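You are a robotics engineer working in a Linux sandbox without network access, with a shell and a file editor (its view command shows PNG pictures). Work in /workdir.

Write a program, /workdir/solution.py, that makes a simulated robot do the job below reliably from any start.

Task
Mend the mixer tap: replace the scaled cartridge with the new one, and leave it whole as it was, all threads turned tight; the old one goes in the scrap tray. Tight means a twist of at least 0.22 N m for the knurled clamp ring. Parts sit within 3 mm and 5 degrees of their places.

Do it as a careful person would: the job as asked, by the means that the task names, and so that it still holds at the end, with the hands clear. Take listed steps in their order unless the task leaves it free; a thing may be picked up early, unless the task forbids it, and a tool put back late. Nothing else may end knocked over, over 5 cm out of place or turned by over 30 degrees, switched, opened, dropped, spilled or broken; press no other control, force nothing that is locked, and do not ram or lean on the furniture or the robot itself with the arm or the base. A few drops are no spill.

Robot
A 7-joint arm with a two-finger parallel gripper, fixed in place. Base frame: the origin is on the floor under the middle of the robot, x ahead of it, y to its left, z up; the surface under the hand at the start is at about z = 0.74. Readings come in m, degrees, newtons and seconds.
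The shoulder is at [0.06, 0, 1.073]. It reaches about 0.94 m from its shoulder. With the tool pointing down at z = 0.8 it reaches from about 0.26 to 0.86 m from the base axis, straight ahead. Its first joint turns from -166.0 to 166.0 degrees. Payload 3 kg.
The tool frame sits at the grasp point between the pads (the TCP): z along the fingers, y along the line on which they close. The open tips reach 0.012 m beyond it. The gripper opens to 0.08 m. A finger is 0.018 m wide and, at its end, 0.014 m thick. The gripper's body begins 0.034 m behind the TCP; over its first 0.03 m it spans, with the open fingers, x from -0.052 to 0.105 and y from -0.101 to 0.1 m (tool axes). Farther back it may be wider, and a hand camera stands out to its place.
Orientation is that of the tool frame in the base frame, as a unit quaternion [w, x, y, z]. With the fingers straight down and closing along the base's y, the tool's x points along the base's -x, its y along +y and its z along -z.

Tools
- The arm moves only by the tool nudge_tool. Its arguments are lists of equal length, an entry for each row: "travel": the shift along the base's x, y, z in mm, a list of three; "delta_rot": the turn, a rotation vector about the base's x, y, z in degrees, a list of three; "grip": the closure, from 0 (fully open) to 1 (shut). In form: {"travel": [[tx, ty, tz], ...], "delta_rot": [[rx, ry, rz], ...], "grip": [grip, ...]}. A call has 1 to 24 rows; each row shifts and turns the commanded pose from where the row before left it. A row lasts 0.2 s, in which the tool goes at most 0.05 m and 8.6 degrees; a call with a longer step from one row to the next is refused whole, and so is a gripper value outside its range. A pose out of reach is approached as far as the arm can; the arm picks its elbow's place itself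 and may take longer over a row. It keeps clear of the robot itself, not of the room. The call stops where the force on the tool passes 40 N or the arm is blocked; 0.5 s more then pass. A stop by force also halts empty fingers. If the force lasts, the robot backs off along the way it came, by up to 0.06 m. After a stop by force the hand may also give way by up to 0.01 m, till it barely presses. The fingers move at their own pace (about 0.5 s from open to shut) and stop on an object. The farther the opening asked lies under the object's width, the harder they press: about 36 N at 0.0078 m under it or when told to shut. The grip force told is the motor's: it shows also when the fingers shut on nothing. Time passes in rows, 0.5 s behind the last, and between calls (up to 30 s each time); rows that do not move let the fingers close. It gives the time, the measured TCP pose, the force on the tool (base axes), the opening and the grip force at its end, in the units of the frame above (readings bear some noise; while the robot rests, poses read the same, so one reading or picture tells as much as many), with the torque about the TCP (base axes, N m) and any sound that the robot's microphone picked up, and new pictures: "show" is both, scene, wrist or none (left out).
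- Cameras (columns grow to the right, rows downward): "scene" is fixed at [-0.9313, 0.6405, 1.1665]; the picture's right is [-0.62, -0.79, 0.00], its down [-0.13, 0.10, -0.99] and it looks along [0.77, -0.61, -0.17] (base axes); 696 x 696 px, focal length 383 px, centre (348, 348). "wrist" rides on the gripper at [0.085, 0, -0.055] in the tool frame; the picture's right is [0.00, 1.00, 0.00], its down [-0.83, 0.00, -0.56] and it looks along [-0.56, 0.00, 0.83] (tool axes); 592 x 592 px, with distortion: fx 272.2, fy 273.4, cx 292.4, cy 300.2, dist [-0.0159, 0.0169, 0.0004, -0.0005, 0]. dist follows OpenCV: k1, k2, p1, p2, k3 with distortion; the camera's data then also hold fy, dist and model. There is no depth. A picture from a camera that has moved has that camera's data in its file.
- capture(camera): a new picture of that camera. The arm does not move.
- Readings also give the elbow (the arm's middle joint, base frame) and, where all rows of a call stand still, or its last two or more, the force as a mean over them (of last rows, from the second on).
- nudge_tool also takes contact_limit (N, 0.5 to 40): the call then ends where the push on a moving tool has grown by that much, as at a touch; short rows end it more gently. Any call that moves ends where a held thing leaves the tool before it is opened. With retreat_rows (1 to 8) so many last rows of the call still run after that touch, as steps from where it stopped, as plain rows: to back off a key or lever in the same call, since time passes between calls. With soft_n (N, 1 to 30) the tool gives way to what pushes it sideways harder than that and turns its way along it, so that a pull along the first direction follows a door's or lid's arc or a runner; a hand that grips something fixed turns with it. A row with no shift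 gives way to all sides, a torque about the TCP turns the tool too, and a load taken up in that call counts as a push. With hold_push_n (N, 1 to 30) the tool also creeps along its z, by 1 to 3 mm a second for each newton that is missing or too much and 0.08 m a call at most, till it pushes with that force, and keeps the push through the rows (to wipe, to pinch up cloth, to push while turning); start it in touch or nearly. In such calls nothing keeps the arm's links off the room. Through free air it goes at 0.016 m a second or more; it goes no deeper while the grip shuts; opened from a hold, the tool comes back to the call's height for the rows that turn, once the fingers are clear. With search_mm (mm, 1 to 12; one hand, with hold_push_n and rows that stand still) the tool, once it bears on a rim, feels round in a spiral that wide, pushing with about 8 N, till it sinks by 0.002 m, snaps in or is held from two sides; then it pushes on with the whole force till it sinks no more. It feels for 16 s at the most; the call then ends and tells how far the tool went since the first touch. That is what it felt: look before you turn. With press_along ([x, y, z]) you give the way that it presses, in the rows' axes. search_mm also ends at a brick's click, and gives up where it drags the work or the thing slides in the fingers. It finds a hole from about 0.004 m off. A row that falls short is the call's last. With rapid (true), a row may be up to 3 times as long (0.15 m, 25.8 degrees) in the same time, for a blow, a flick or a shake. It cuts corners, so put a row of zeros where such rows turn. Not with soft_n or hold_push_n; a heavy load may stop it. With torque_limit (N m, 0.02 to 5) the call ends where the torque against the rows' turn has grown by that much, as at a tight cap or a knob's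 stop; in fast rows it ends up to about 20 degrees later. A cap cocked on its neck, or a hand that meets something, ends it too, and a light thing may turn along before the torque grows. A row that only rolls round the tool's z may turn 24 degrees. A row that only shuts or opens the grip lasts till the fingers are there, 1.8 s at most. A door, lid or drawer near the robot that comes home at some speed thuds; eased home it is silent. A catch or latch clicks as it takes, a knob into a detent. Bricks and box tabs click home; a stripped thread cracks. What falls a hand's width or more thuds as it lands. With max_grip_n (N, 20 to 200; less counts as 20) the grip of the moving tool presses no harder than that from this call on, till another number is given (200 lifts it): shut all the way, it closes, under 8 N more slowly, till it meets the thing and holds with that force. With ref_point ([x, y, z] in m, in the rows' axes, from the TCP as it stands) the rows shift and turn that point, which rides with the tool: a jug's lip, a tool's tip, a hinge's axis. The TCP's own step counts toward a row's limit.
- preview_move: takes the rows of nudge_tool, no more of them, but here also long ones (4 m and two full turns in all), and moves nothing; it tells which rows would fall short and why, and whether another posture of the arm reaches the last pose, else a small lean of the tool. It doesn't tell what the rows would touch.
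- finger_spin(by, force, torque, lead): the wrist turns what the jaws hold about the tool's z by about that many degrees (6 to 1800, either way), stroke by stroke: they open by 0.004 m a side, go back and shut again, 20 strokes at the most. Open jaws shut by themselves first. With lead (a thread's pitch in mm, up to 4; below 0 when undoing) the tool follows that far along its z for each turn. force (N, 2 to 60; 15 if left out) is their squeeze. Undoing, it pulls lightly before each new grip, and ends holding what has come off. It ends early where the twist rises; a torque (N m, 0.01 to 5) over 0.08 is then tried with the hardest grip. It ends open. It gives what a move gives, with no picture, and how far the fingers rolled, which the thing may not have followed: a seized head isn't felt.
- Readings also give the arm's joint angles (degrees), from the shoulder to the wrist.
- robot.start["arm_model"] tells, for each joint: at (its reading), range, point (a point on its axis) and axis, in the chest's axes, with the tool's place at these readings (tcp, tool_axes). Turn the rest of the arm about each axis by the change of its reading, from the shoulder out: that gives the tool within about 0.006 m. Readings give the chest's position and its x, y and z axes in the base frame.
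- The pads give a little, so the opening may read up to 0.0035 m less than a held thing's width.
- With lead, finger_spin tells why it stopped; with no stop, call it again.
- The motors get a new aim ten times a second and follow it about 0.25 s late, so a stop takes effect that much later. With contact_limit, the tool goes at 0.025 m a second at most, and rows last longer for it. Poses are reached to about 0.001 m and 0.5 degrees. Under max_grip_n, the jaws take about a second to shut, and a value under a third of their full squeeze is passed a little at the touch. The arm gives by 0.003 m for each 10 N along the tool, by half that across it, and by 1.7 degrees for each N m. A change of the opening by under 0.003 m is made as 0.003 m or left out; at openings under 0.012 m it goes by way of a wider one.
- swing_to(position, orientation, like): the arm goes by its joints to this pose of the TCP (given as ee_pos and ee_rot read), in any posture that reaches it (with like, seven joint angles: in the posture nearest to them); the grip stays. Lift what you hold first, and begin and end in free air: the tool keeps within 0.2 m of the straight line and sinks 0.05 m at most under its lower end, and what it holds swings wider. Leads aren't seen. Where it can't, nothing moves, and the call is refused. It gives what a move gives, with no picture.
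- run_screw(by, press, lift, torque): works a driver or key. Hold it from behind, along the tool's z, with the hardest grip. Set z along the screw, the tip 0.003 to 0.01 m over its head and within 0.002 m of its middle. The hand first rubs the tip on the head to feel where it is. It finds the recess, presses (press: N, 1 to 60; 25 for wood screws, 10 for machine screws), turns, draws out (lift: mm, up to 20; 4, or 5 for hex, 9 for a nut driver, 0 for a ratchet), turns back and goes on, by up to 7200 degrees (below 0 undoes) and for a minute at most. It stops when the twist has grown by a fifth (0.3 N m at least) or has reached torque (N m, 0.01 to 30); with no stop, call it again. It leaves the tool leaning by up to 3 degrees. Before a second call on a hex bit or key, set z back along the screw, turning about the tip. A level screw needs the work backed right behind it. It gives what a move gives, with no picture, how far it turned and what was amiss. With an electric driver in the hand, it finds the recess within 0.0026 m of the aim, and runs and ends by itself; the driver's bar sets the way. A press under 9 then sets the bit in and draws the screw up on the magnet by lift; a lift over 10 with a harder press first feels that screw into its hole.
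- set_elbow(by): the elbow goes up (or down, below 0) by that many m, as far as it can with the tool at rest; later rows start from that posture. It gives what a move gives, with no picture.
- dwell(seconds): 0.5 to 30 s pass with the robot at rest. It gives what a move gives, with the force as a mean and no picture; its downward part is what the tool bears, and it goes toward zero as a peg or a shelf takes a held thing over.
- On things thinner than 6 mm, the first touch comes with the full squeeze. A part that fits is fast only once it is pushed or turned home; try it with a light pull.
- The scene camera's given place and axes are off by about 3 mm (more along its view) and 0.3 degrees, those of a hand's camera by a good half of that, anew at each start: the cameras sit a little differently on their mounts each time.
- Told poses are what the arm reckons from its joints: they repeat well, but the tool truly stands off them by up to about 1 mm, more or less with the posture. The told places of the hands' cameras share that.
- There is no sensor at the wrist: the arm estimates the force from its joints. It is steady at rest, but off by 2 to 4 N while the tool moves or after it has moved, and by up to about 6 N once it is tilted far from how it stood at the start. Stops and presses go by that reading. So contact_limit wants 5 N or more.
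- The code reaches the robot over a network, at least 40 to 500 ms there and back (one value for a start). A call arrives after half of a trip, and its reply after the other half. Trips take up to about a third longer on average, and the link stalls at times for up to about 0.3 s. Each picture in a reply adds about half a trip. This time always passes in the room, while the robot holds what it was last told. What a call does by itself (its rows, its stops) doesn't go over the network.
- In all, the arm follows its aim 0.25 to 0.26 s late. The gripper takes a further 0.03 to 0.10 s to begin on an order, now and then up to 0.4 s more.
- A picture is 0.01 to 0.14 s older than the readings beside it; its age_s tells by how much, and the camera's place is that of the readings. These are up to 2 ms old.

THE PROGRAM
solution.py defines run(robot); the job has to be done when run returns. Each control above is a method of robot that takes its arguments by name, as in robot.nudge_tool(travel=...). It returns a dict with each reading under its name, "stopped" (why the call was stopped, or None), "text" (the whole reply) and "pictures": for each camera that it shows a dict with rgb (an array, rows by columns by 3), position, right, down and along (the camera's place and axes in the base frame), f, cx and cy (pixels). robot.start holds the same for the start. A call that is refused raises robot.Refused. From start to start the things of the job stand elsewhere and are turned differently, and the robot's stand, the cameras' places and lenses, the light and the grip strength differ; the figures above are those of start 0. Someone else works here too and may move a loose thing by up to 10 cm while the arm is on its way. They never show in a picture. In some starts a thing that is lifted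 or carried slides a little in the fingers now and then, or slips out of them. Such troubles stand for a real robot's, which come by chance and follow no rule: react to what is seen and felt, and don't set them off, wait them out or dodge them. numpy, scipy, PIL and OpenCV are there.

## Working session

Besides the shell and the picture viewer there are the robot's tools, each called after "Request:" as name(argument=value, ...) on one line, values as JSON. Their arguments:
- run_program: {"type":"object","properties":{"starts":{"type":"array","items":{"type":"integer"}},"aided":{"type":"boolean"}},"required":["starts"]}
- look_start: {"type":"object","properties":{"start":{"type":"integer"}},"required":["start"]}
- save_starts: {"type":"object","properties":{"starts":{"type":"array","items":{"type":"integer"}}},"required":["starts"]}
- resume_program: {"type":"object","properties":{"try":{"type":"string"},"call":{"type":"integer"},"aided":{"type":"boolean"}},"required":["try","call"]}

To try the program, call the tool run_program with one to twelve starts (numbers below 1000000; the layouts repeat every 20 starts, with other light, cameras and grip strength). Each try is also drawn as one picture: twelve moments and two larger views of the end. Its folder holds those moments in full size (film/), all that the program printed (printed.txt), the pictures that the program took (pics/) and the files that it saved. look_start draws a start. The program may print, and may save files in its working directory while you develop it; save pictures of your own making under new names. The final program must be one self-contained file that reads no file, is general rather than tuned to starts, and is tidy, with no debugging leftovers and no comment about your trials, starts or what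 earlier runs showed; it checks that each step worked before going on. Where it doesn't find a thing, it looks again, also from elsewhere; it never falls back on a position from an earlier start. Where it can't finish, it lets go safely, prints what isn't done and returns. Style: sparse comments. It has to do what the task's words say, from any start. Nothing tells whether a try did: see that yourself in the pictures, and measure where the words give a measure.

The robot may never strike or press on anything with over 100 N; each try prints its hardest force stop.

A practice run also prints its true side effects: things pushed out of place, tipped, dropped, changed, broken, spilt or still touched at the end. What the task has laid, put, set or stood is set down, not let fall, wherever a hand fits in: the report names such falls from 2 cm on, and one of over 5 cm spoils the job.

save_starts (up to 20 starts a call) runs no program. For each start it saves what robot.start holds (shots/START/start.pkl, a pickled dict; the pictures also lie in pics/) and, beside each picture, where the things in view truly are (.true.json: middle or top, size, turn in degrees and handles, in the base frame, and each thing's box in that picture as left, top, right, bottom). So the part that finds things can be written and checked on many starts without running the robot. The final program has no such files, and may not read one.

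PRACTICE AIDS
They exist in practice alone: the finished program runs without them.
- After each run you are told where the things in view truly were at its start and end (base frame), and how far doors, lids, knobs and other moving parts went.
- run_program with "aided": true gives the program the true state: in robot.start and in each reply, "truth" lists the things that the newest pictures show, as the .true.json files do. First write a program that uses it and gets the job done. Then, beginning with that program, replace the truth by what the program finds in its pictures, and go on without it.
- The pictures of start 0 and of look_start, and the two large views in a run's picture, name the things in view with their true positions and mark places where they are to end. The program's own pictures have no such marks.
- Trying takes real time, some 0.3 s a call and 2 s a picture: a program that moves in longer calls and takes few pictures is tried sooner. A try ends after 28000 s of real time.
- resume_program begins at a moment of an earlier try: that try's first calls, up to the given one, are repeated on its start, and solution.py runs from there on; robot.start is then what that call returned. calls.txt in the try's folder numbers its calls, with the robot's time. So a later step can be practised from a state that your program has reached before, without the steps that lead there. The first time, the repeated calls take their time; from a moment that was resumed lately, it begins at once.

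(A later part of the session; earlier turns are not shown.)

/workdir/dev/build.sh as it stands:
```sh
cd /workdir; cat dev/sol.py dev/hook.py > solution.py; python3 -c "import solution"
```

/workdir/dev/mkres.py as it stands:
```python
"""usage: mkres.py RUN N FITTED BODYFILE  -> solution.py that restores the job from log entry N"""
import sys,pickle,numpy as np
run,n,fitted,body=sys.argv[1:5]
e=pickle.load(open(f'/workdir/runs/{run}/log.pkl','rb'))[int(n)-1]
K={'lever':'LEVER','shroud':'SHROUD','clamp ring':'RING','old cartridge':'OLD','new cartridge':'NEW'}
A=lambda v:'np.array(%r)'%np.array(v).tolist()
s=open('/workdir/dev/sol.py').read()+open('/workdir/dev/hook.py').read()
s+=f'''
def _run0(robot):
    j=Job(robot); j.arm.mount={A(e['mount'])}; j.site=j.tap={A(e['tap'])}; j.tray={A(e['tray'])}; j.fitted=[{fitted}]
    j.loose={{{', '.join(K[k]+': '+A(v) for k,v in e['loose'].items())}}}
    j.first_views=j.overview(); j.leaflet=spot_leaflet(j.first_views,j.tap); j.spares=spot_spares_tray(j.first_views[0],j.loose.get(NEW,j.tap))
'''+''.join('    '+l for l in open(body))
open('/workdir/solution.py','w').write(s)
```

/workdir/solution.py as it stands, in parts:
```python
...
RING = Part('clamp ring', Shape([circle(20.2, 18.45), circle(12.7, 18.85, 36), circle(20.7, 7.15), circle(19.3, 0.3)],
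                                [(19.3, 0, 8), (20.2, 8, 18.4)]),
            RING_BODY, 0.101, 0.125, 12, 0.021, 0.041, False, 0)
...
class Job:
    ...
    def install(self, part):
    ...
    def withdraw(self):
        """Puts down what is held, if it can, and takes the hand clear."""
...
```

```bash
cd /workdir && awk '$0 ~ /35[01]\.[0-9]/' runs/036_start29/calls.txt | cut -c1-160 | head; cat > /tmp/body.py <<'E'
j.install(RING)
print('fitted', [p.name for p in j.fitted])
j.withdraw()
E
python3 dev/mkres.py 036_start29 64 NEW /tmp/body.py; tail -8 solution.py
```

```text
214 350.3 s nudge_tool
215 351.1 s nudge_tool

def _run0(robot):
    j=Job(robot); j.arm.mount=np.array([-0.0009029862217915645, 0.0006076988542847015, 0.002417905451647516, -0.03264865834247945, 0.1265112512353747, 0.05653134912944934]); j.site=j.tap=np.array([0.7569199113188445, 0.21255824382672955, 0.7404118317730362, 44.84096534002966, 0.0, 0.0]); j.tray=np.array([0.9332010351876231, 0.013958702779346773, 0.74, 47.45486086033196, 0.0, 0.0]); j.fitted=[NEW]
    j.loose={LEVER: np.array([0.768576463916499, -0.024440821644038907, 0.7404547478361702, 44.741501567700546, 0.0, 0.0]), SHROUD: np.array([0.5346541870478703, 0.1667304684977816, 0.7400897458214896, 0.0, 0.0, 0.0]), RING: np.array([0.6456391467500731, 0.028396038879934315, 0.7407155528600642, 0.0, 0.0, 0.0]), OLD: np.array([0.9152659826933746, 0.012386019581697811, 0.747142544421646, 2.0223802871852414, 0.12445806206288726, -13.827389607527634])}
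    j.first_views=j.overview(); j.leaflet=spot_leaflet(j.first_views,j.tap); j.spares=spot_spares_tray(j.first_views[0],j.loose.get(NEW,j.tap))
    j.install(RING)
    print('fitted', [p.name for p in j.fitted])
    j.withdraw()
```

Request:
resume_program(try="036_start29", call=215, aided=true)

```text
start 29: the program ran to its end; ended at 634 s after 140 calls; force stops 0; side effects: none; picture: runs/038_start29/film.png
truly, at the start (base frame, m): new cartridge middle [0.434, 0.371, 0.774], turned -65.0 degrees; mixer shroud middle [0.758, 0.214, 0.858], turned -45.0 degrees; mixer lever middle [0.733, 0.189, 0.883], turned -45.0 degrees; scrap tray top [0.937, 0.015, 0.744], turned -42.0 degrees; spare parts tray middle [0.548, 0.312, 0.745], turned -30.0 degrees
truly, at the end (base frame, m): new cartridge middle [0.757, 0.212, 0.845], turned -44.0 degrees; knurled clamp ring middle [0.758, 0.214, 0.85], turned -91.0 degrees; mixer shroud middle [0.535, 0.167, 0.749], turned -45.0 degrees; mixer lever middle [0.745, -0.049, 0.755], turned -44.0 degrees; scaled cartridge middle [0.913, 0.013, 0.778], turned -88.0 degrees; scrap tray top [0.937, 0.015, 0.744], turned -42.0 degrees; mixer tap body middle [0.739, 0.195, 0.794], turned -45.0 degrees; mixer tap leaflet middle [0.954, 0.329, 0.873], turned -55.0 degrees; spare parts tray middle [0.548, 0.312, 0.745], turned -30.0 degrees; scrap tray middle [0.937, 0.015, 0.755], turned -42.0 degrees
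```

```bash
cd /workdir && cut -c1-200 runs/038_start29/printed.txt | grep -v "follow\|measure_held" | head -70
```

```text
 359.1 spot_leaflet [756.9 212.6 740.4 y44.8 0.0 0.0] -> [876.5 274.7 740.0 y34.6 0.0 0.0] sup 0.00 #2
 359.1 spot_spares_tray [756.9 212.6 740.4 y44.8 0.0 0.0] -> [547.5 308.7 740.0 y59.8 0.0 0.0] sup 0.91 #2
 359.1 install clamp ring
 359.1  pick clamp ring
 363.6   spot_part clamp ring [645.6 28.4 740.7 y0.0 0.0 0.0] 0.1400 -> [646.6 28.2 744.0 y0.0 0.0 0.0] sup 0.33 #3
 363.6   grasp_for view clamp ring -> [646.6 28.2 765.0 y40.0 0.0 0.0] 
 367.6   refit clamp ring [646.6 28.2 744.0 y0.0 0.0 0.0] -> [646.2 28.9 739.6 y0.0 0.0 0.0] sup 0.66 #4
 371.2   refit clamp ring [646.2 28.9 740.4 y40.0 0.0 0.0] -> [645.7 28.5 741.0 y40.0 0.0 0.0] sup 0.59 #5
 371.2   retrieve clamp ring badly_placed=True
 391.1    survey clamp ring at [-208  -52    9] -> [-207  -52   10] lean 179 sup 0.77 #9 TRUE [-207  -52    9] tilt 180
 391.1    turn_over clamp ring list0
 401.8     grasp_fallen clamp ring [646.7 29.5 759.5 y22.0 175.7 34.2] list0 -> ([644.4 28.2 761.7 y30.4 15.6 -28.7] 0.0400) 
 412.9     shut_on 0.0400 -> None w 0.0410 gf 28.4 J [-2.5, 37.8, 9.6, 115.6, 111.0, 7.8, -135.9] hand [644.3 28.7 761.6 y30.2 15.5 -28.4] lean 32 F [-1.2, 2.1, -1.6]
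 415.6     measure_fallen  -> None [-0.7 -0.6 -2.4 y-153.7 -4.9 -145.7]sup 0.69 #11 lean 178 TRUE [-227  -47   43] tilt 180
 415.6     take_fallen clamp ring [644.4 28.2 761.7 y30.4 15.6 -28.7] 0.0400 -> None held [-0.7 -0.6 -2.4 y-153.7 -4.9 -145.7] #11
 425.5     measure_fallen  -> None [-0.2 -0.5 -2.6 y-154.3 -5.7 -150.0]sup 0.70 #12 lean 94 TRUE [-209   25   38] tilt 92
 428.8     lay_down view -> None J [-10.8, 43.2, 2.7, 111.8, 62.6, 67.9, 26.8] hand [591.9 70.2 763.4 y-83.9 60.1 6.5] lean 60 F [1.7, -1.0, 0.1] part lean 90 low 1.6
 434.5    turn_over  -> True 
 450.9    survey clamp ring at [-210   25   22] -> [-215   30   19] lean 92 sup 0.70 #16 TRUE [-215   30   20] tilt 90
 450.9    turn_over clamp ring list0
 461.7     grasp_fallen clamp ring [584.5 72.5 759.9 y13.0 -91.3 -12.8] list0 -> ([582.0 84.1 764.4 y277.5 -8.8 -11.3] 0.0410) 
 474.6     shut_on 0.0410 -> None w 0.0413 gf 28.1 J [31.9, 32.3, -20.1, 134.9, -6.1, 5.6, 103.8] hand [581.3 84.2 763.9 y-82.3 -8.5 -11.3] lean 14 F [-0.5, 1.6, -1.6]
 477.3     measure_fallen  -> None [12.2 0.3 -5.9 y105.1 0.1 -77.4]sup 0.62 #18 lean 88 TRUE [-217   40   59] tilt 90
 477.3     take_fallen clamp ring [582.0 84.1 764.4 y277.5 -8.8 -11.3] 0.0410 -> None held [12.2 0.3 -5.9 y105.1 0.1 -77.4] #18
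 485.8     measure_fallen  -> None [10.5 -0.4 -5.3 y104.1 -1.6 -78.8]sup 0.71 #19 lean 23 TRUE [-210    1   36] tilt 24
 489.1     lay_down view -> None J [-18.9, 52.4, 13.8, 94.7, 32.8, 76.3, 31.4] hand [609.5 62.7 759.9 y-58.5 49.6 29.0] lean 57 F [1.0, 0.3, -1.0] part lean 21 low 1.5
 494.8    turn_over  -> True 
 511.4    survey clamp ring at [-210    0   17] -> [-207   -6    9] lean 1 sup 0.79 #23 TRUE [-206   -6   10] tilt 0
 511.4   retrieve  -> True 
 522.4   spot_part clamp ring [614.1 62.2 739.9 y0.0 0.0 0.0] 0.1400 -> [613.8 61.6 748.3 y0.0 0.0 0.0] sup 0.33 #24
 522.4   grasp_for view clamp ring -> [613.8 61.6 769.3 y40.0 0.0 0.0] 
 526.4   refit clamp ring [613.8 61.6 748.3 y0.0 0.0 0.0] -> [614.5 62.6 740.1 y0.0 0.0 0.0] sup 0.77 #25
 530.0   refit clamp ring [614.5 62.6 740.4 y40.0 0.0 0.0] -> [613.9 62.5 740.7 y40.0 0.0 0.0] sup 0.77 #26
 531.8   shut_on 0.0410 -> None w 0.0405 gf 27.8
 533.7  insert  strict=True
 546.5   align True -> True miss [-0.2 0.0 -0.2 y0.1 -0.2 0.4]
 550.1   press 7 14 soft_n=5 -> None F [-3.6, 0.1, 7.4] [0.0 -0.0 105.7 y0.1 -0.2 0.4]
 550.1  insert  -> True 
 550.1  screw_down 
 554.4   on_tap clamp ring -> [0.5 -0.2 4.0 y0.0 0.1 0.5] sup 0.64 #32 tap [757.2 212.3 740.4 y44.8 0.0 0.0]
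 556.8   shut_on 0.0410 -> None w 0.0415 gf 28.1
 561.4   twist -234 of -233 F [2.8, 0.6, 4.7] T -0.16
 566.4   on_tap clamp ring -> [-0.3 0.1 2.9 y0.0 -0.1 -0.4] sup 0.62 #33 tap [757.1 212.6 740.4 y44.8 0.0 0.0]
 568.8   shut_on 0.0410 -> None w 0.0404 gf 27.6
 573.2   twist -228 of -228 F [6.8, 5.5, -1.3] T 0.04
 578.1   on_tap clamp ring -> [0.5 -0.3 2.0 y0.0 0.2 0.5] sup 0.63 #34 tap [756.9 212.4 740.4 y44.8 0.0 0.0]
 580.5   shut_on 0.0410 -> None w 0.0415 gf 28.2
 586.5   twist -228 of -228 F [7.8, 5.1, -2.0] T -0.06
 591.5   on_tap clamp ring -> [0.3 -0.1 1.0 y0.0 -0.0 0.4] sup 0.65 #35 tap [757.1 212.3 740.4 y44.8 0.0 0.0]
 593.9   shut_on 0.0410 -> None w 0.0409 gf 28.2
 605.9   twist -227 of -228 F [5.6, 5.5, -1.6] T -0.01
 611.6   on_tap clamp ring -> [-0.2 -0.4 0.4 y0.0 0.0 0.2] sup 0.67 #36 tap [758.1 213.3 740.4 y44.7 0.0 0.0]
 614.0   shut_on 0.0410 -> None w 0.0416 gf 28.0
 624.8   ! stopped in row 17: the torque grew by the amount asked; the commanded  None  [758.6 213.5 862.2 y4.7 0.1 0.2] [-0.6, 1.1, 0.4]
 624.8   twist -195 of -227 F [-0.6, 1.1, 0.4] T -0.24
 626.4   is_tight -0.0500 -> True [0.55, 0.59]
 626.4  screw_down  -> True 
 631.3  on_tap clamp ring -> [0.3 -0.1 0.2 y0.0 0.2 0.3] sup 0.72 #37 tap [757.5 212.7 740.4 y44.9 0.0 0.0]
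 631.3  is_home clamp ring -> True 
fitted ['new cartridge', 'clamp ring']
 631.3 withdraw 
END t=634 pics=37
                                                                                                                                                                                                        
```

```bash
cd /workdir && awk 'length>120' dev/sol.py; python3 - <<'E'
import ast,re,collections
src=open('dev/sol.py').read(); t=ast.parse(src)
names=collections.Counter(re.findall(r'[A-Za-z_][A-Za-z_0-9]*',src))
for n in ast.walk(t):
    if isinstance(n,(ast.FunctionDef,ast.ClassDef)) and names[n.name]<2: print('unused def',n.name)
    if isinstance(n,ast.FunctionDef):
        used={x.id for x in ast.walk(n) if isinstance(x,ast.Name) and isinstance(x.ctx,ast.Load)}
        for a in n.args.args:
            if a.arg not in used and a.arg!='self': print('unused arg',n.name,a.arg)
        for x in ast.walk(n):
            if isinstance(x,ast.Name) and isinstance(x.ctx,ast.Store) and x.id not in used and x.id!='_': print('unused var',n.name,x.id)
for n in t.body:
    if isinstance(n,ast.Assign):
        for x in ast.walk(n.targets[0]):
            if isinstance(x,ast.Name) and names[x.id]<2: print('unused const',x.id)
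print([l for l in src.splitlines() if 'truth' in l or 'open(' in l or 'print(' in l])
E
cp dev/sol.py dev/sol_v4.py; cp dev/sol.py solution.py; md5sum solution.py; wc -l solution.py
```

```text
unused def run
["        print('The tap is mended.')", '        print(f\'Stopped: {trouble}. Not done: {"; ".join(name for name, _ in steps)}.\')', "        print(f'The hand could not be taken clear: {trouble}')"]
683ceacfa85518171a169c2f857cd32d  solution.py
1512 solution.py
```

Request:
run_program(starts=[60,61,62,63,64,65,66,67,68,69,70,71])

```text
start 60: the program ran to its end; ended at 783 s after 378 calls; force stops 0; side effects: none; picture: runs/039_start60/film.png
truly, at the start (base frame, m): new cartridge middle [0.387, 0.384, 0.774], turned 45.0 degrees; mixer shroud middle [0.652, 0.32, 0.858], turned -45.0 degrees; mixer lever middle [0.627, 0.295, 0.883], turned -45.0 degrees; scrap tray top [0.807, 0.099, 0.744], turned -54.0 degrees
truly, at the end (base frame, m): mixer shroud middle [0.652, 0.319, 0.858], turned -46.0 degrees; mixer lever middle [0.627, 0.295, 0.883], turned -45.0 degrees; scaled cartridge middle [0.784, 0.096, 0.778], turned -53.0 degrees; scrap tray top [0.808, 0.099, 0.744], turned -54.0 degrees; mixer tap body middle [0.633, 0.301, 0.794], turned -45.0 degrees; mixer tap leaflet middle [0.782, 0.511, 0.873], turned -61.0 degrees; spare parts tray middle [0.479, 0.482, 0.745], turned -42.0 degrees; scrap tray middle [0.808, 0.099, 0.755], turned -54.0 degrees
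The tap is mended.

start 61: the program ran to its end; ended at 593 s after 302 calls; force stops 0; side effects: none; picture: runs/039_start61/film.png
truly, at the start (base frame, m): new cartridge middle [0.057, 0.608, 0.778], turned -30.0 degrees; mixer shroud middle [0.285, 0.687, 0.858], turned 0.0 degrees; mixer lever middle [0.285, 0.652, 0.883], turned 0.0 degrees; scrap tray top [0.506, 0.678, 0.744], turned -25.0 degrees; mixer tap body middle [0.285, 0.661, 0.794], turned 0.0 degrees
truly, at the end (base frame, m): mixer shroud middle [0.285, 0.687, 0.858], turned 0.0 degrees; mixer lever middle [0.285, 0.652, 0.883], turned 0.0 degrees; scaled cartridge middle [0.496, 0.658, 0.778], turned -32.0 degrees; scrap tray top [0.506, 0.678, 0.744], turned -25.0 degrees; mixer tap body middle [0.285, 0.66, 0.794], turned 0.0 degrees; mixer tap leaflet middle [0.248, 0.914, 0.873], turned 8.0 degrees; scrap tray middle [0.506, 0.678, 0.755], turned -25.0 degrees; spare parts tray middle [0.024, 0.606, 0.745], turned -11.0 degrees
The tap is mended.

start 62: the program ran to its end; ended at 502 s after 302 calls; force stops 0; side effects: none; picture: runs/039_start62/film.png
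truly, at the start (base frame, m): new cartridge middle [0.434, 0.491, 0.778], turned -156.0 degrees; mixer shroud middle [0.617, 0.355, 0.858], turned -45.0 degrees; mixer lever middle [0.592, 0.33, 0.883], turned -45.0 degrees; scrap tray top [0.777, 0.141, 0.744], turned -14.0 degrees
truly, at the end (base frame, m): mixer shroud middle [0.617, 0.355, 0.858], turned -41.0 degrees; mixer lever middle [0.592, 0.33, 0.883], turned -45.0 degrees; scaled cartridge middle [0.753, 0.135, 0.778], turned -79.0 degrees; scrap tray top [0.777, 0.141, 0.744], turned -14.0 degrees; mixer tap body middle [0.598, 0.336, 0.794], turned -45.0 degrees; mixer tap leaflet middle [0.746, 0.551, 0.873], turned -55.0 degrees; spare parts tray middle [0.407, 0.497, 0.745], turned -64.0 degrees; scrap tray middle [0.777, 0.141, 0.755], turned -14.0 degrees
The tap is mended.

start 63: the program ran to its end; ended at 501 s after 287 calls; force stops 0; side effects: none; picture: runs/039_start63/film.png
truly, at the start (base frame, m): new cartridge middle [0.435, 0.377, 0.778], turned 116.0 degrees; mixer shroud middle [0.652, 0.249, 0.858], turned -45.0 degrees; mixer lever middle [0.627, 0.224, 0.883], turned -45.0 degrees; scrap tray top [0.8, 0.04, 0.744], turned -21.0 degrees; spare parts tray middle [0.422, 0.347, 0.745], turned -70.0 degrees
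truly, at the end (base frame, m): mixer shroud middle [0.652, 0.249, 0.858], turned -43.0 degrees; mixer lever middle [0.627, 0.224, 0.883], turned -45.0 degrees; scaled cartridge middle [0.777, 0.037, 0.778], turned -87.0 degrees; scrap tray top [0.8, 0.04, 0.744], turned -21.0 degrees; mixer tap body middle [0.633, 0.23, 0.794], turned -45.0 degrees; mixer tap leaflet middle [0.857, 0.376, 0.873], turned -47.0 degrees; scrap tray middle [0.8, 0.04, 0.755], turned -21.0 degrees; spare parts tray middle [0.422, 0.347, 0.745], turned -70.0 degrees
The tap is mended.

start 64: the program ran to its end; ended at 584 s after 308 calls; force stops 0; side effects: none; picture: runs/039_start64/film.png
truly, at the start (base frame, m): new cartridge middle [0.025, 0.396, 0.774], turned 131.0 degrees; mixer shroud middle [0.335, 0.537, 0.858], turned 0.0 degrees; mixer lever middle [0.335, 0.502, 0.883], turned 0.0 degrees; scrap tray top [0.582, 0.482, 0.744], turned -28.0 degrees; spare parts tray middle [0.073, 0.506, 0.745], turned 17.0 degrees; mixer tap body middle [0.335, 0.51, 0.794], turned 0.0 degrees
truly, at the end (base frame, m): mixer shroud middle [0.335, 0.537, 0.858], turned 0.0 degrees; mixer lever middle [0.335, 0.502, 0.883], turned 0.0 degrees; scaled cartridge middle [0.567, 0.465, 0.778], turned -47.0 degrees; scrap tray top [0.582, 0.482, 0.744], turned -28.0 degrees; mixer tap body middle [0.335, 0.511, 0.794], turned 0.0 degrees; mixer tap leaflet middle [0.39, 0.749, 0.873], turned 6.0 degrees; scrap tray middle [0.582, 0.482, 0.755], turned -28.0 degrees; spare parts tray middle [0.073, 0.506, 0.745], turned 17.0 degrees
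The tap is mended.

start 65: the program ran to its end; ended at 549 s after 316 calls; force stops 0; side effects: none; picture: runs/039_start65/film.png
truly, at the start (base frame, m): new cartridge middle [0.363, -0.316, 0.778], turned 166.0 degrees; mixer shroud middle [0.214, -0.617, 0.858], turned -135.0 degrees; mixer lever middle [0.189, -0.592, 0.883], turned -135.0 degrees; scrap tray top [0.004, -0.722, 0.744], turned -110.0 degrees
truly, at the end (base frame, m): mixer shroud middle [0.214, -0.617, 0.858], turned -137.0 degrees; mixer lever middle [0.189, -0.592, 0.883], turned -135.0 degrees; scaled cartridge middle [0.003, -0.696, 0.778], turned -178.0 degrees; scrap tray top [0.004, -0.722, 0.744], turned -110.0 degrees; mixer tap body middle [0.195, -0.598, 0.794], turned -135.0 degrees; mixer tap leaflet middle [0.364, -0.783, 0.873], turned -143.0 degrees; scrap tray middle [0.004, -0.722, 0.755], turned -110.0 degrees; spare parts tray middle [0.327, -0.344, 0.745], turned -159.0 degrees
The tap is mended.

start 66: the program ran to its end; ended at 2641 s after 875 calls; force stops 0; side effects: none; picture: runs/039_start66/film.png
truly, at the start (base frame, m): new cartridge middle [0.419, 0.265, 0.778], turned 136.0 degrees; mixer shroud middle [0.687, 0.143, 0.858], turned -45.0 degrees; mixer lever middle [0.663, 0.118, 0.883], turned -45.0 degrees; scrap tray top [0.8, -0.061, 0.744], turned -48.0 degrees
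truly, at the end (base frame, m): mixer shroud middle [0.687, 0.143, 0.858], turned -70.0 degrees; mixer lever middle [0.662, 0.118, 0.883], turned -45.0 degrees; scaled cartridge middle [0.774, -0.06, 0.778], turned -89.0 degrees; scrap tray top [0.8, -0.061, 0.744], turned -48.0 degrees; mixer tap body middle [0.668, 0.124, 0.794], turned -45.0 degrees; mixer tap leaflet middle [0.867, 0.251, 0.873], turned -35.0 degrees; scrap tray middle [0.8, -0.061, 0.755], turned -48.0 degrees; spare parts tray middle [0.456, 0.27, 0.745], turned -71.0 degrees
The tap is mended.

start 67: the program ran to its end; ended at 643 s after 313 calls; force stops 0; side effects: none; picture: runs/039_start67/film.png
truly, at the start (base frame, m): new cartridge middle [0.305, 0.477, 0.774], turned 35.0 degrees; mixer shroud middle [0.617, 0.284, 0.858], turned -45.0 degrees; mixer lever middle [0.592, 0.26, 0.883], turned -45.0 degrees; scrap tray top [0.715, 0.028, 0.744], turned -61.0 degrees
truly, at the end (base frame, m): mixer shroud middle [0.615, 0.281, 0.858], turned -35.0 degrees; mixer lever middle [0.59, 0.257, 0.883], turned -48.0 degrees; scaled cartridge middle [0.69, 0.027, 0.778], turned -87.0 degrees; scrap tray top [0.715, 0.028, 0.744], turned -61.0 degrees; mixer tap body middle [0.596, 0.263, 0.794], turned -48.0 degrees; mixer tap leaflet middle [0.782, 0.445, 0.873], turned -61.0 degrees; spare parts tray middle [0.396, 0.4, 0.745], turned -44.0 degrees; scrap tray middle [0.715, 0.028, 0.755], turned -61.0 degrees
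The tap is mended.

start 68: the program ran to its end; ended at 515 s after 300 calls; force stops 0; side effects: none; picture: runs/039_start68/film.png
truly, at the start (base frame, m): new cartridge middle [0.419, 0.322, 0.778], turned -156.0 degrees; mixer shroud middle [0.652, 0.178, 0.858], turned -45.0 degrees; mixer lever middle [0.627, 0.153, 0.883], turned -45.0 degrees; scrap tray top [0.786, -0.058, 0.744], turned -21.0 degrees
truly, at the end (base frame, m): mixer shroud middle [0.652, 0.178, 0.858], turned -49.0 degrees; mixer lever middle [0.627, 0.153, 0.883], turned -45.0 degrees; scaled cartridge middle [0.755, -0.056, 0.778], turned -95.0 degrees; scrap tray top [0.786, -0.058, 0.744], turned -21.0 degrees; mixer tap body middle [0.633, 0.159, 0.794], turned -45.0 degrees; mixer tap leaflet middle [0.818, 0.342, 0.873], turned -36.0 degrees; spare parts tray middle [0.458, 0.344, 0.745], turned -35.0 degrees; scrap tray middle [0.786, -0.058, 0.755], turned -21.0 degrees
The tap is mended.

start 69: the program ran to its end; ended at 521 s after 318 calls; force stops 0; side effects: none; picture: runs/039_start69/film.png
truly, at the start (base frame, m): new cartridge middle [0.434, 0.371, 0.774], turned -65.0 degrees; mixer shroud middle [0.758, 0.214, 0.858], turned -45.0 degrees; mixer lever middle [0.733, 0.189, 0.883], turned -45.0 degrees; scrap tray top [0.937, 0.015, 0.744], turned -42.0 degrees; spare parts tray middle [0.548, 0.312, 0.745], turned -30.0 degrees; mixer tap body middle [0.739, 0.195, 0.794], turned -45.0 degrees
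truly, at the end (base frame, m): mixer shroud middle [0.758, 0.214, 0.858], turned -48.0 degrees; mixer lever middle [0.733, 0.189, 0.883], turned -45.0 degrees; scaled cartridge middle [0.915, 0.014, 0.778], turned -92.0 degrees; scrap tray top [0.937, 0.015, 0.744], turned -42.0 degrees; mixer tap body middle [0.74, 0.195, 0.794], turned -45.0 degrees; mixer tap leaflet middle [0.954, 0.329, 0.873], turned -55.0 degrees; spare parts tray middle [0.548, 0.312, 0.745], turned -30.0 degrees; scrap tray middle [0.937, 0.015, 0.755], turned -42.0 degrees
The tap is mended.

start 70: the program ran to its end; ended at 736 s after 406 calls; force stops 0; side effects: none; picture: runs/039_start70/film.png
truly, at the start (base frame, m): new cartridge middle [0.404, 0.336, 0.778], turned 136.0 degrees; mixer shroud middle [0.652, 0.178, 0.858], turned -45.0 degrees; mixer lever middle [0.627, 0.153, 0.883], turned -45.0 degrees; scrap tray top [0.771, -0.085, 0.744], turned -58.0 degrees
truly, at the end (base frame, m): mixer shroud middle [0.652, 0.178, 0.858], turned -42.0 degrees; mixer lever middle [0.628, 0.152, 0.883], turned -42.0 degrees; scaled cartridge middle [0.747, -0.083, 0.778], turned -84.0 degrees; scrap tray top [0.771, -0.085, 0.744], turned -58.0 degrees; mixer tap body middle [0.633, 0.159, 0.794], turned -45.0 degrees; mixer tap leaflet middle [0.844, 0.283, 0.873], turned -43.0 degrees; spare parts tray middle [0.421, 0.299, 0.745], turned -54.0 degrees; scrap tray middle [0.771, -0.085, 0.755], turned -58.0 degrees
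The tap is mended.

start 71: the program ran to its end; ended at 475 s after 298 calls; force stops 0; side effects: none; picture: runs/039_start71/film.png
truly, at the start (base frame, m): new cartridge middle [0.445, 0.293, 0.778], turned -40.0 degrees; mixer shroud middle [0.652, 0.178, 0.858], turned -45.0 degrees; mixer lever middle [0.627, 0.153, 0.883], turned -45.0 degrees; scrap tray top [0.81, -0.054, 0.744], turned -18.0 degrees
truly, at the end (base frame, m): mixer shroud middle [0.652, 0.178, 0.858], turned -49.0 degrees; mixer lever middle [0.627, 0.154, 0.883], turned -46.0 degrees; scaled cartridge middle [0.785, -0.053, 0.778], turned -95.0 degrees; scrap tray top [0.81, -0.054, 0.744], turned -18.0 degrees; mixer tap body middle [0.633, 0.16, 0.794], turned -45.0 degrees; mixer tap leaflet middle [0.797, 0.345, 0.873], turned -48.0 degrees; spare parts tray middle [0.424, 0.26, 0.745], turned -53.0 degrees; scrap tray middle [0.81, -0.054, 0.755], turned -18.0 degrees
The tap is mended.
```

```bash
cd /workdir && for s in 60 66 67 70; do echo == $s; cat runs/039_start$s/printed.txt | head -20 | cut -c1-300; grep -v "nudge_tool$\|preview_move$" runs/039_start$s/calls.txt | cut -c1-200 | head -40; done; ls runs/039_start66/pics | wc -l; cat runs/039_start66/pics/$(ls runs/039_start66/pics | grep json | sed -n 20p)
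```

```text
== 60
The tap is mended.
173 378.4 s swing_to
== 66
The tap is mended.
127 401.6 s swing_to
320 1084.5 s swing_to
371 1291.2 s swing_to
428 1488.9 s swing_to
== 67
The tap is mended.
== 70
The tap is mended.
588
{"position": [0.5064, -0.0371, 1.1054], "right": [-0.7068, 0.7074, -0.002], "down": [0.5829, 0.584, 0.565], "along": [0.4008, 0.3982, -0.8251], "f": 272.2, "cx": 292.4, "cy": 300.2, "fy": 273.4, "dist": [-0.0159, 0.0169, 0.0004, -0.0005, 0], "model": "radial", "age_s": 0.052}
```

View /workdir/runs/039_start66/film.png

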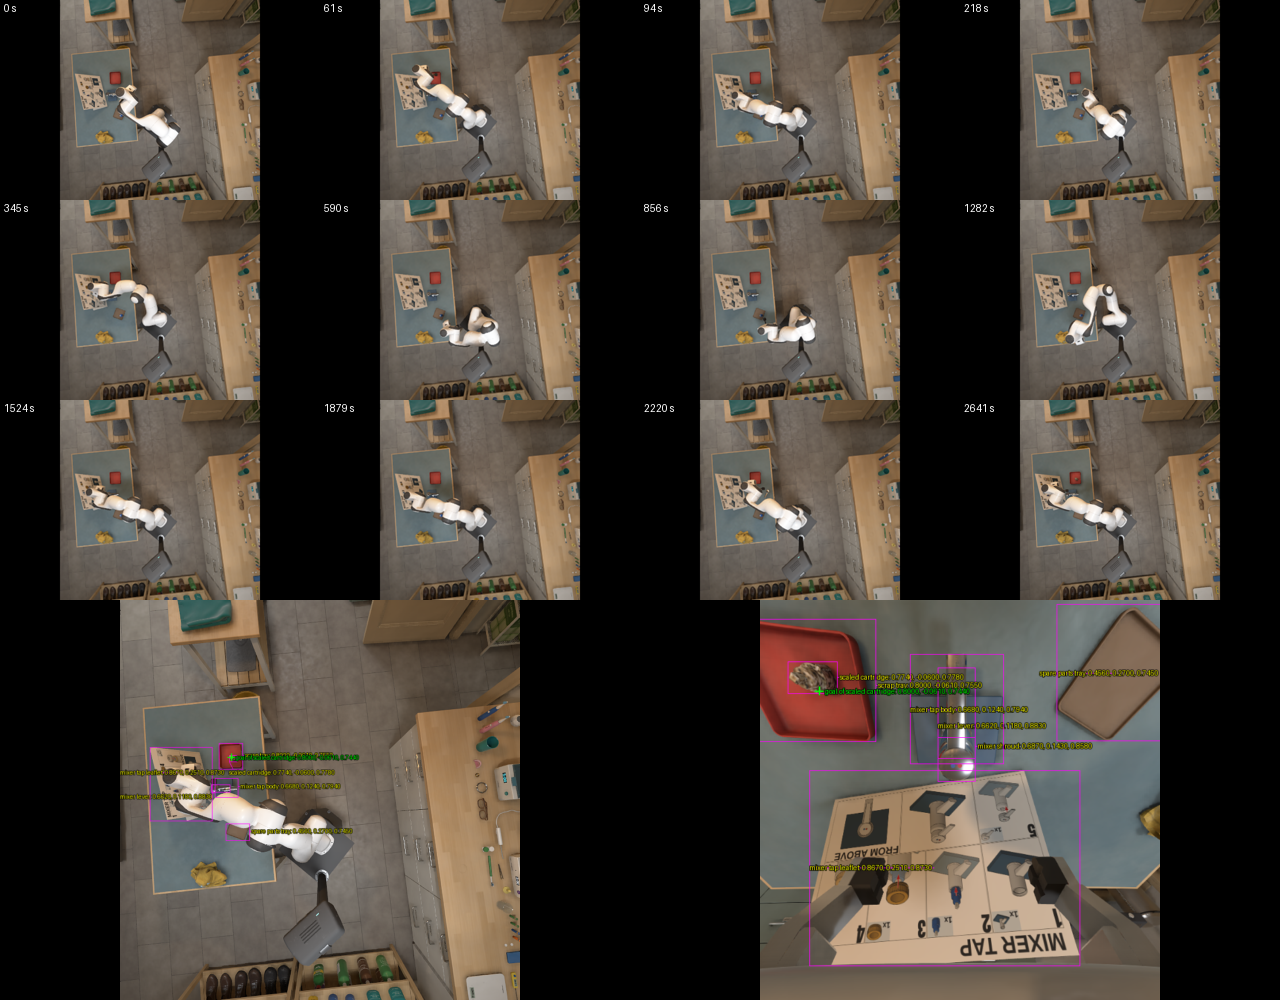

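```bash
cd /workdir && cat > dev/j3.py <<'E'
import sys,glob,cv2,numpy as np,json,os
run,a,b,st=sys.argv[1],*map(int,sys.argv[2:5])
T={int(l.split()[0]):l.split()[1] for l in open(f'runs/{run}/calls.txt')}
fs=sorted(glob.glob(f'runs/{run}/pics/*_wrist.png'))[a:b:st]; ims=[]
for f in fs:
    im=cv2.resize(cv2.imread(f)[:500],None,fx=0.34,fy=0.34,interpolation=cv2.INTER_AREA); n=int(os.path.basename(f)[:3])
    cv2.putText(im,'%d t%s'%(n,T.get(n,'')),(2,12),0,0.42,(0,255,255),1); ims.append(im)
while len(ims)%8: ims.append(ims[0]*0)
cv2.imwrite('pics/j3.png',np.vstack([np.hstack(ims[i:i+8]) for i in range(0,len(ims),8)]))
print(len(fs))
E
python3 dev/j3.py 039_start66 12 84 1
```

```text
72
```

View /workdir/pics/j3.png

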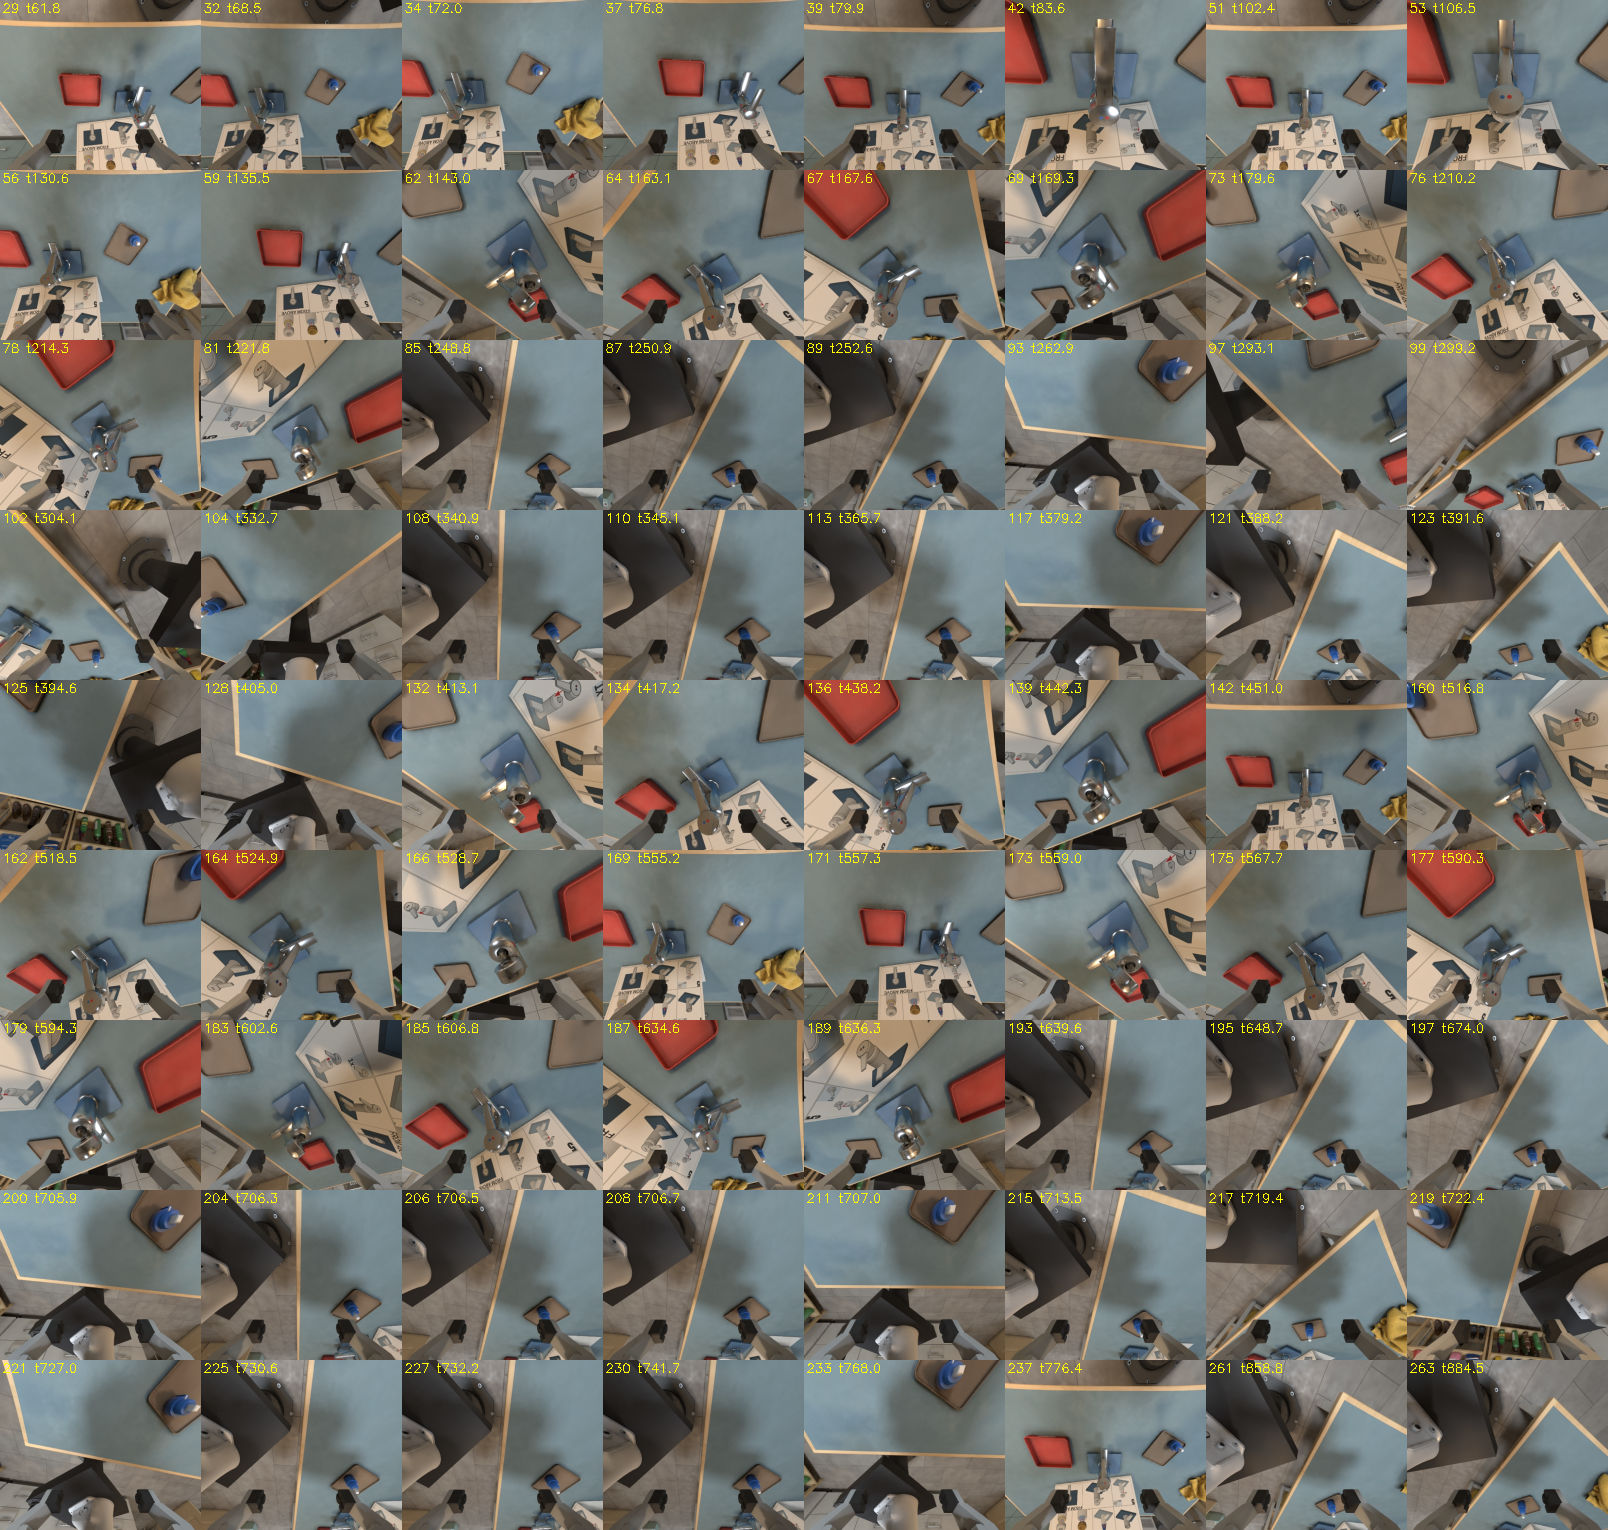

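```bash
cd /workdir && sh dev/build.sh && python3 dev/j3.py 039_start66 84 200 2
```

```text
58
```

Request:
run_program(starts=[66,60,67,70], aided=true)

```text
start 66: the program ran to its end; ended at 543 s after 323 calls; force stops 0; side effects: none; picture: runs/040_start66/film.png
truly, at the start (base frame, m): new cartridge middle [0.419, 0.265, 0.778], turned 136.0 degrees; mixer shroud middle [0.687, 0.143, 0.858], turned -45.0 degrees; mixer lever middle [0.663, 0.118, 0.883], turned -45.0 degrees; scrap tray top [0.8, -0.061, 0.744], turned -48.0 degrees
truly, at the end (base frame, m): mixer shroud middle [0.687, 0.143, 0.858], turned -34.0 degrees; mixer lever middle [0.663, 0.118, 0.883], turned -45.0 degrees; scaled cartridge middle [0.775, -0.06, 0.778], turned -94.0 degrees; scrap tray top [0.8, -0.061, 0.744], turned -48.0 degrees; mixer tap body middle [0.669, 0.124, 0.794], turned -45.0 degrees; mixer tap leaflet middle [0.867, 0.251, 0.873], turned -35.0 degrees; scrap tray middle [0.8, -0.061, 0.755], turned -48.0 degrees; spare parts tray middle [0.456, 0.27, 0.745], turned -71.0 degrees

start 60: the program ran to its end; ended at 587 s after 294 calls; force stops 0; side effects: none; picture: runs/040_start60/film.png
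truly, at the start (base frame, m): new cartridge middle [0.387, 0.384, 0.774], turned 45.0 degrees; mixer shroud middle [0.652, 0.32, 0.858], turned -45.0 degrees; mixer lever middle [0.627, 0.295, 0.883], turned -45.0 degrees; scrap tray top [0.807, 0.099, 0.744], turned -54.0 degrees
truly, at the end (base frame, m): mixer shroud middle [0.652, 0.319, 0.858], turned -46.0 degrees; mixer lever middle [0.627, 0.295, 0.883], turned -45.0 degrees; scaled cartridge middle [0.783, 0.095, 0.778], turned -83.0 degrees; scrap tray top [0.807, 0.099, 0.744], turned -54.0 degrees; mixer tap body middle [0.633, 0.301, 0.794], turned -45.0 degrees; mixer tap leaflet middle [0.782, 0.511, 0.873], turned -61.0 degrees; spare parts tray middle [0.479, 0.482, 0.745], turned -42.0 degrees; scrap tray middle [0.807, 0.099, 0.755], turned -54.0 degrees

start 67: the program ran to its end; ended at 1044 s after 430 calls; force stops 0; side effects: none; picture: runs/040_start67/film.png
truly, at the start (base frame, m): new cartridge middle [0.305, 0.477, 0.774], turned 35.0 degrees; mixer shroud middle [0.617, 0.284, 0.858], turned -45.0 degrees; mixer lever middle [0.592, 0.26, 0.883], turned -45.0 degrees; scrap tray top [0.715, 0.028, 0.744], turned -61.0 degrees
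truly, at the end (base frame, m): mixer shroud middle [0.616, 0.283, 0.858], turned -50.0 degrees; mixer lever middle [0.591, 0.259, 0.883], turned -47.0 degrees; scaled cartridge middle [0.691, 0.026, 0.778], turned -80.0 degrees; scrap tray top [0.715, 0.028, 0.744], turned -61.0 degrees; mixer tap body middle [0.597, 0.265, 0.794], turned -46.0 degrees; mixer tap leaflet middle [0.782, 0.445, 0.873], turned -61.0 degrees; spare parts tray middle [0.396, 0.4, 0.745], turned -44.0 degrees; scrap tray middle [0.715, 0.028, 0.755], turned -61.0 degrees

start 70: the program ran to its end; ended at 500 s after 313 calls; force stops 0; side effects: none; picture: runs/040_start70/film.png
truly, at the start (base frame, m): new cartridge middle [0.404, 0.336, 0.778], turned 136.0 degrees; mixer shroud middle [0.652, 0.178, 0.858], turned -45.0 degrees; mixer lever middle [0.627, 0.153, 0.883], turned -45.0 degrees; scrap tray top [0.771, -0.085, 0.744], turned -58.0 degrees
truly, at the end (base frame, m): mixer shroud middle [0.652, 0.178, 0.858], turned -42.0 degrees; mixer lever middle [0.627, 0.154, 0.883], turned -45.0 degrees; scaled cartridge middle [0.749, -0.084, 0.778], turned -97.0 degrees; scrap tray top [0.771, -0.085, 0.744], turned -58.0 degrees; mixer tap body middle [0.633, 0.159, 0.794], turned -45.0 degrees; mixer tap leaflet middle [0.844, 0.283, 0.873], turned -43.0 degrees; spare parts tray middle [0.421, 0.299, 0.745], turned -54.0 degrees; scrap tray middle [0.771, -0.085, 0.755], turned -58.0 degrees
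```

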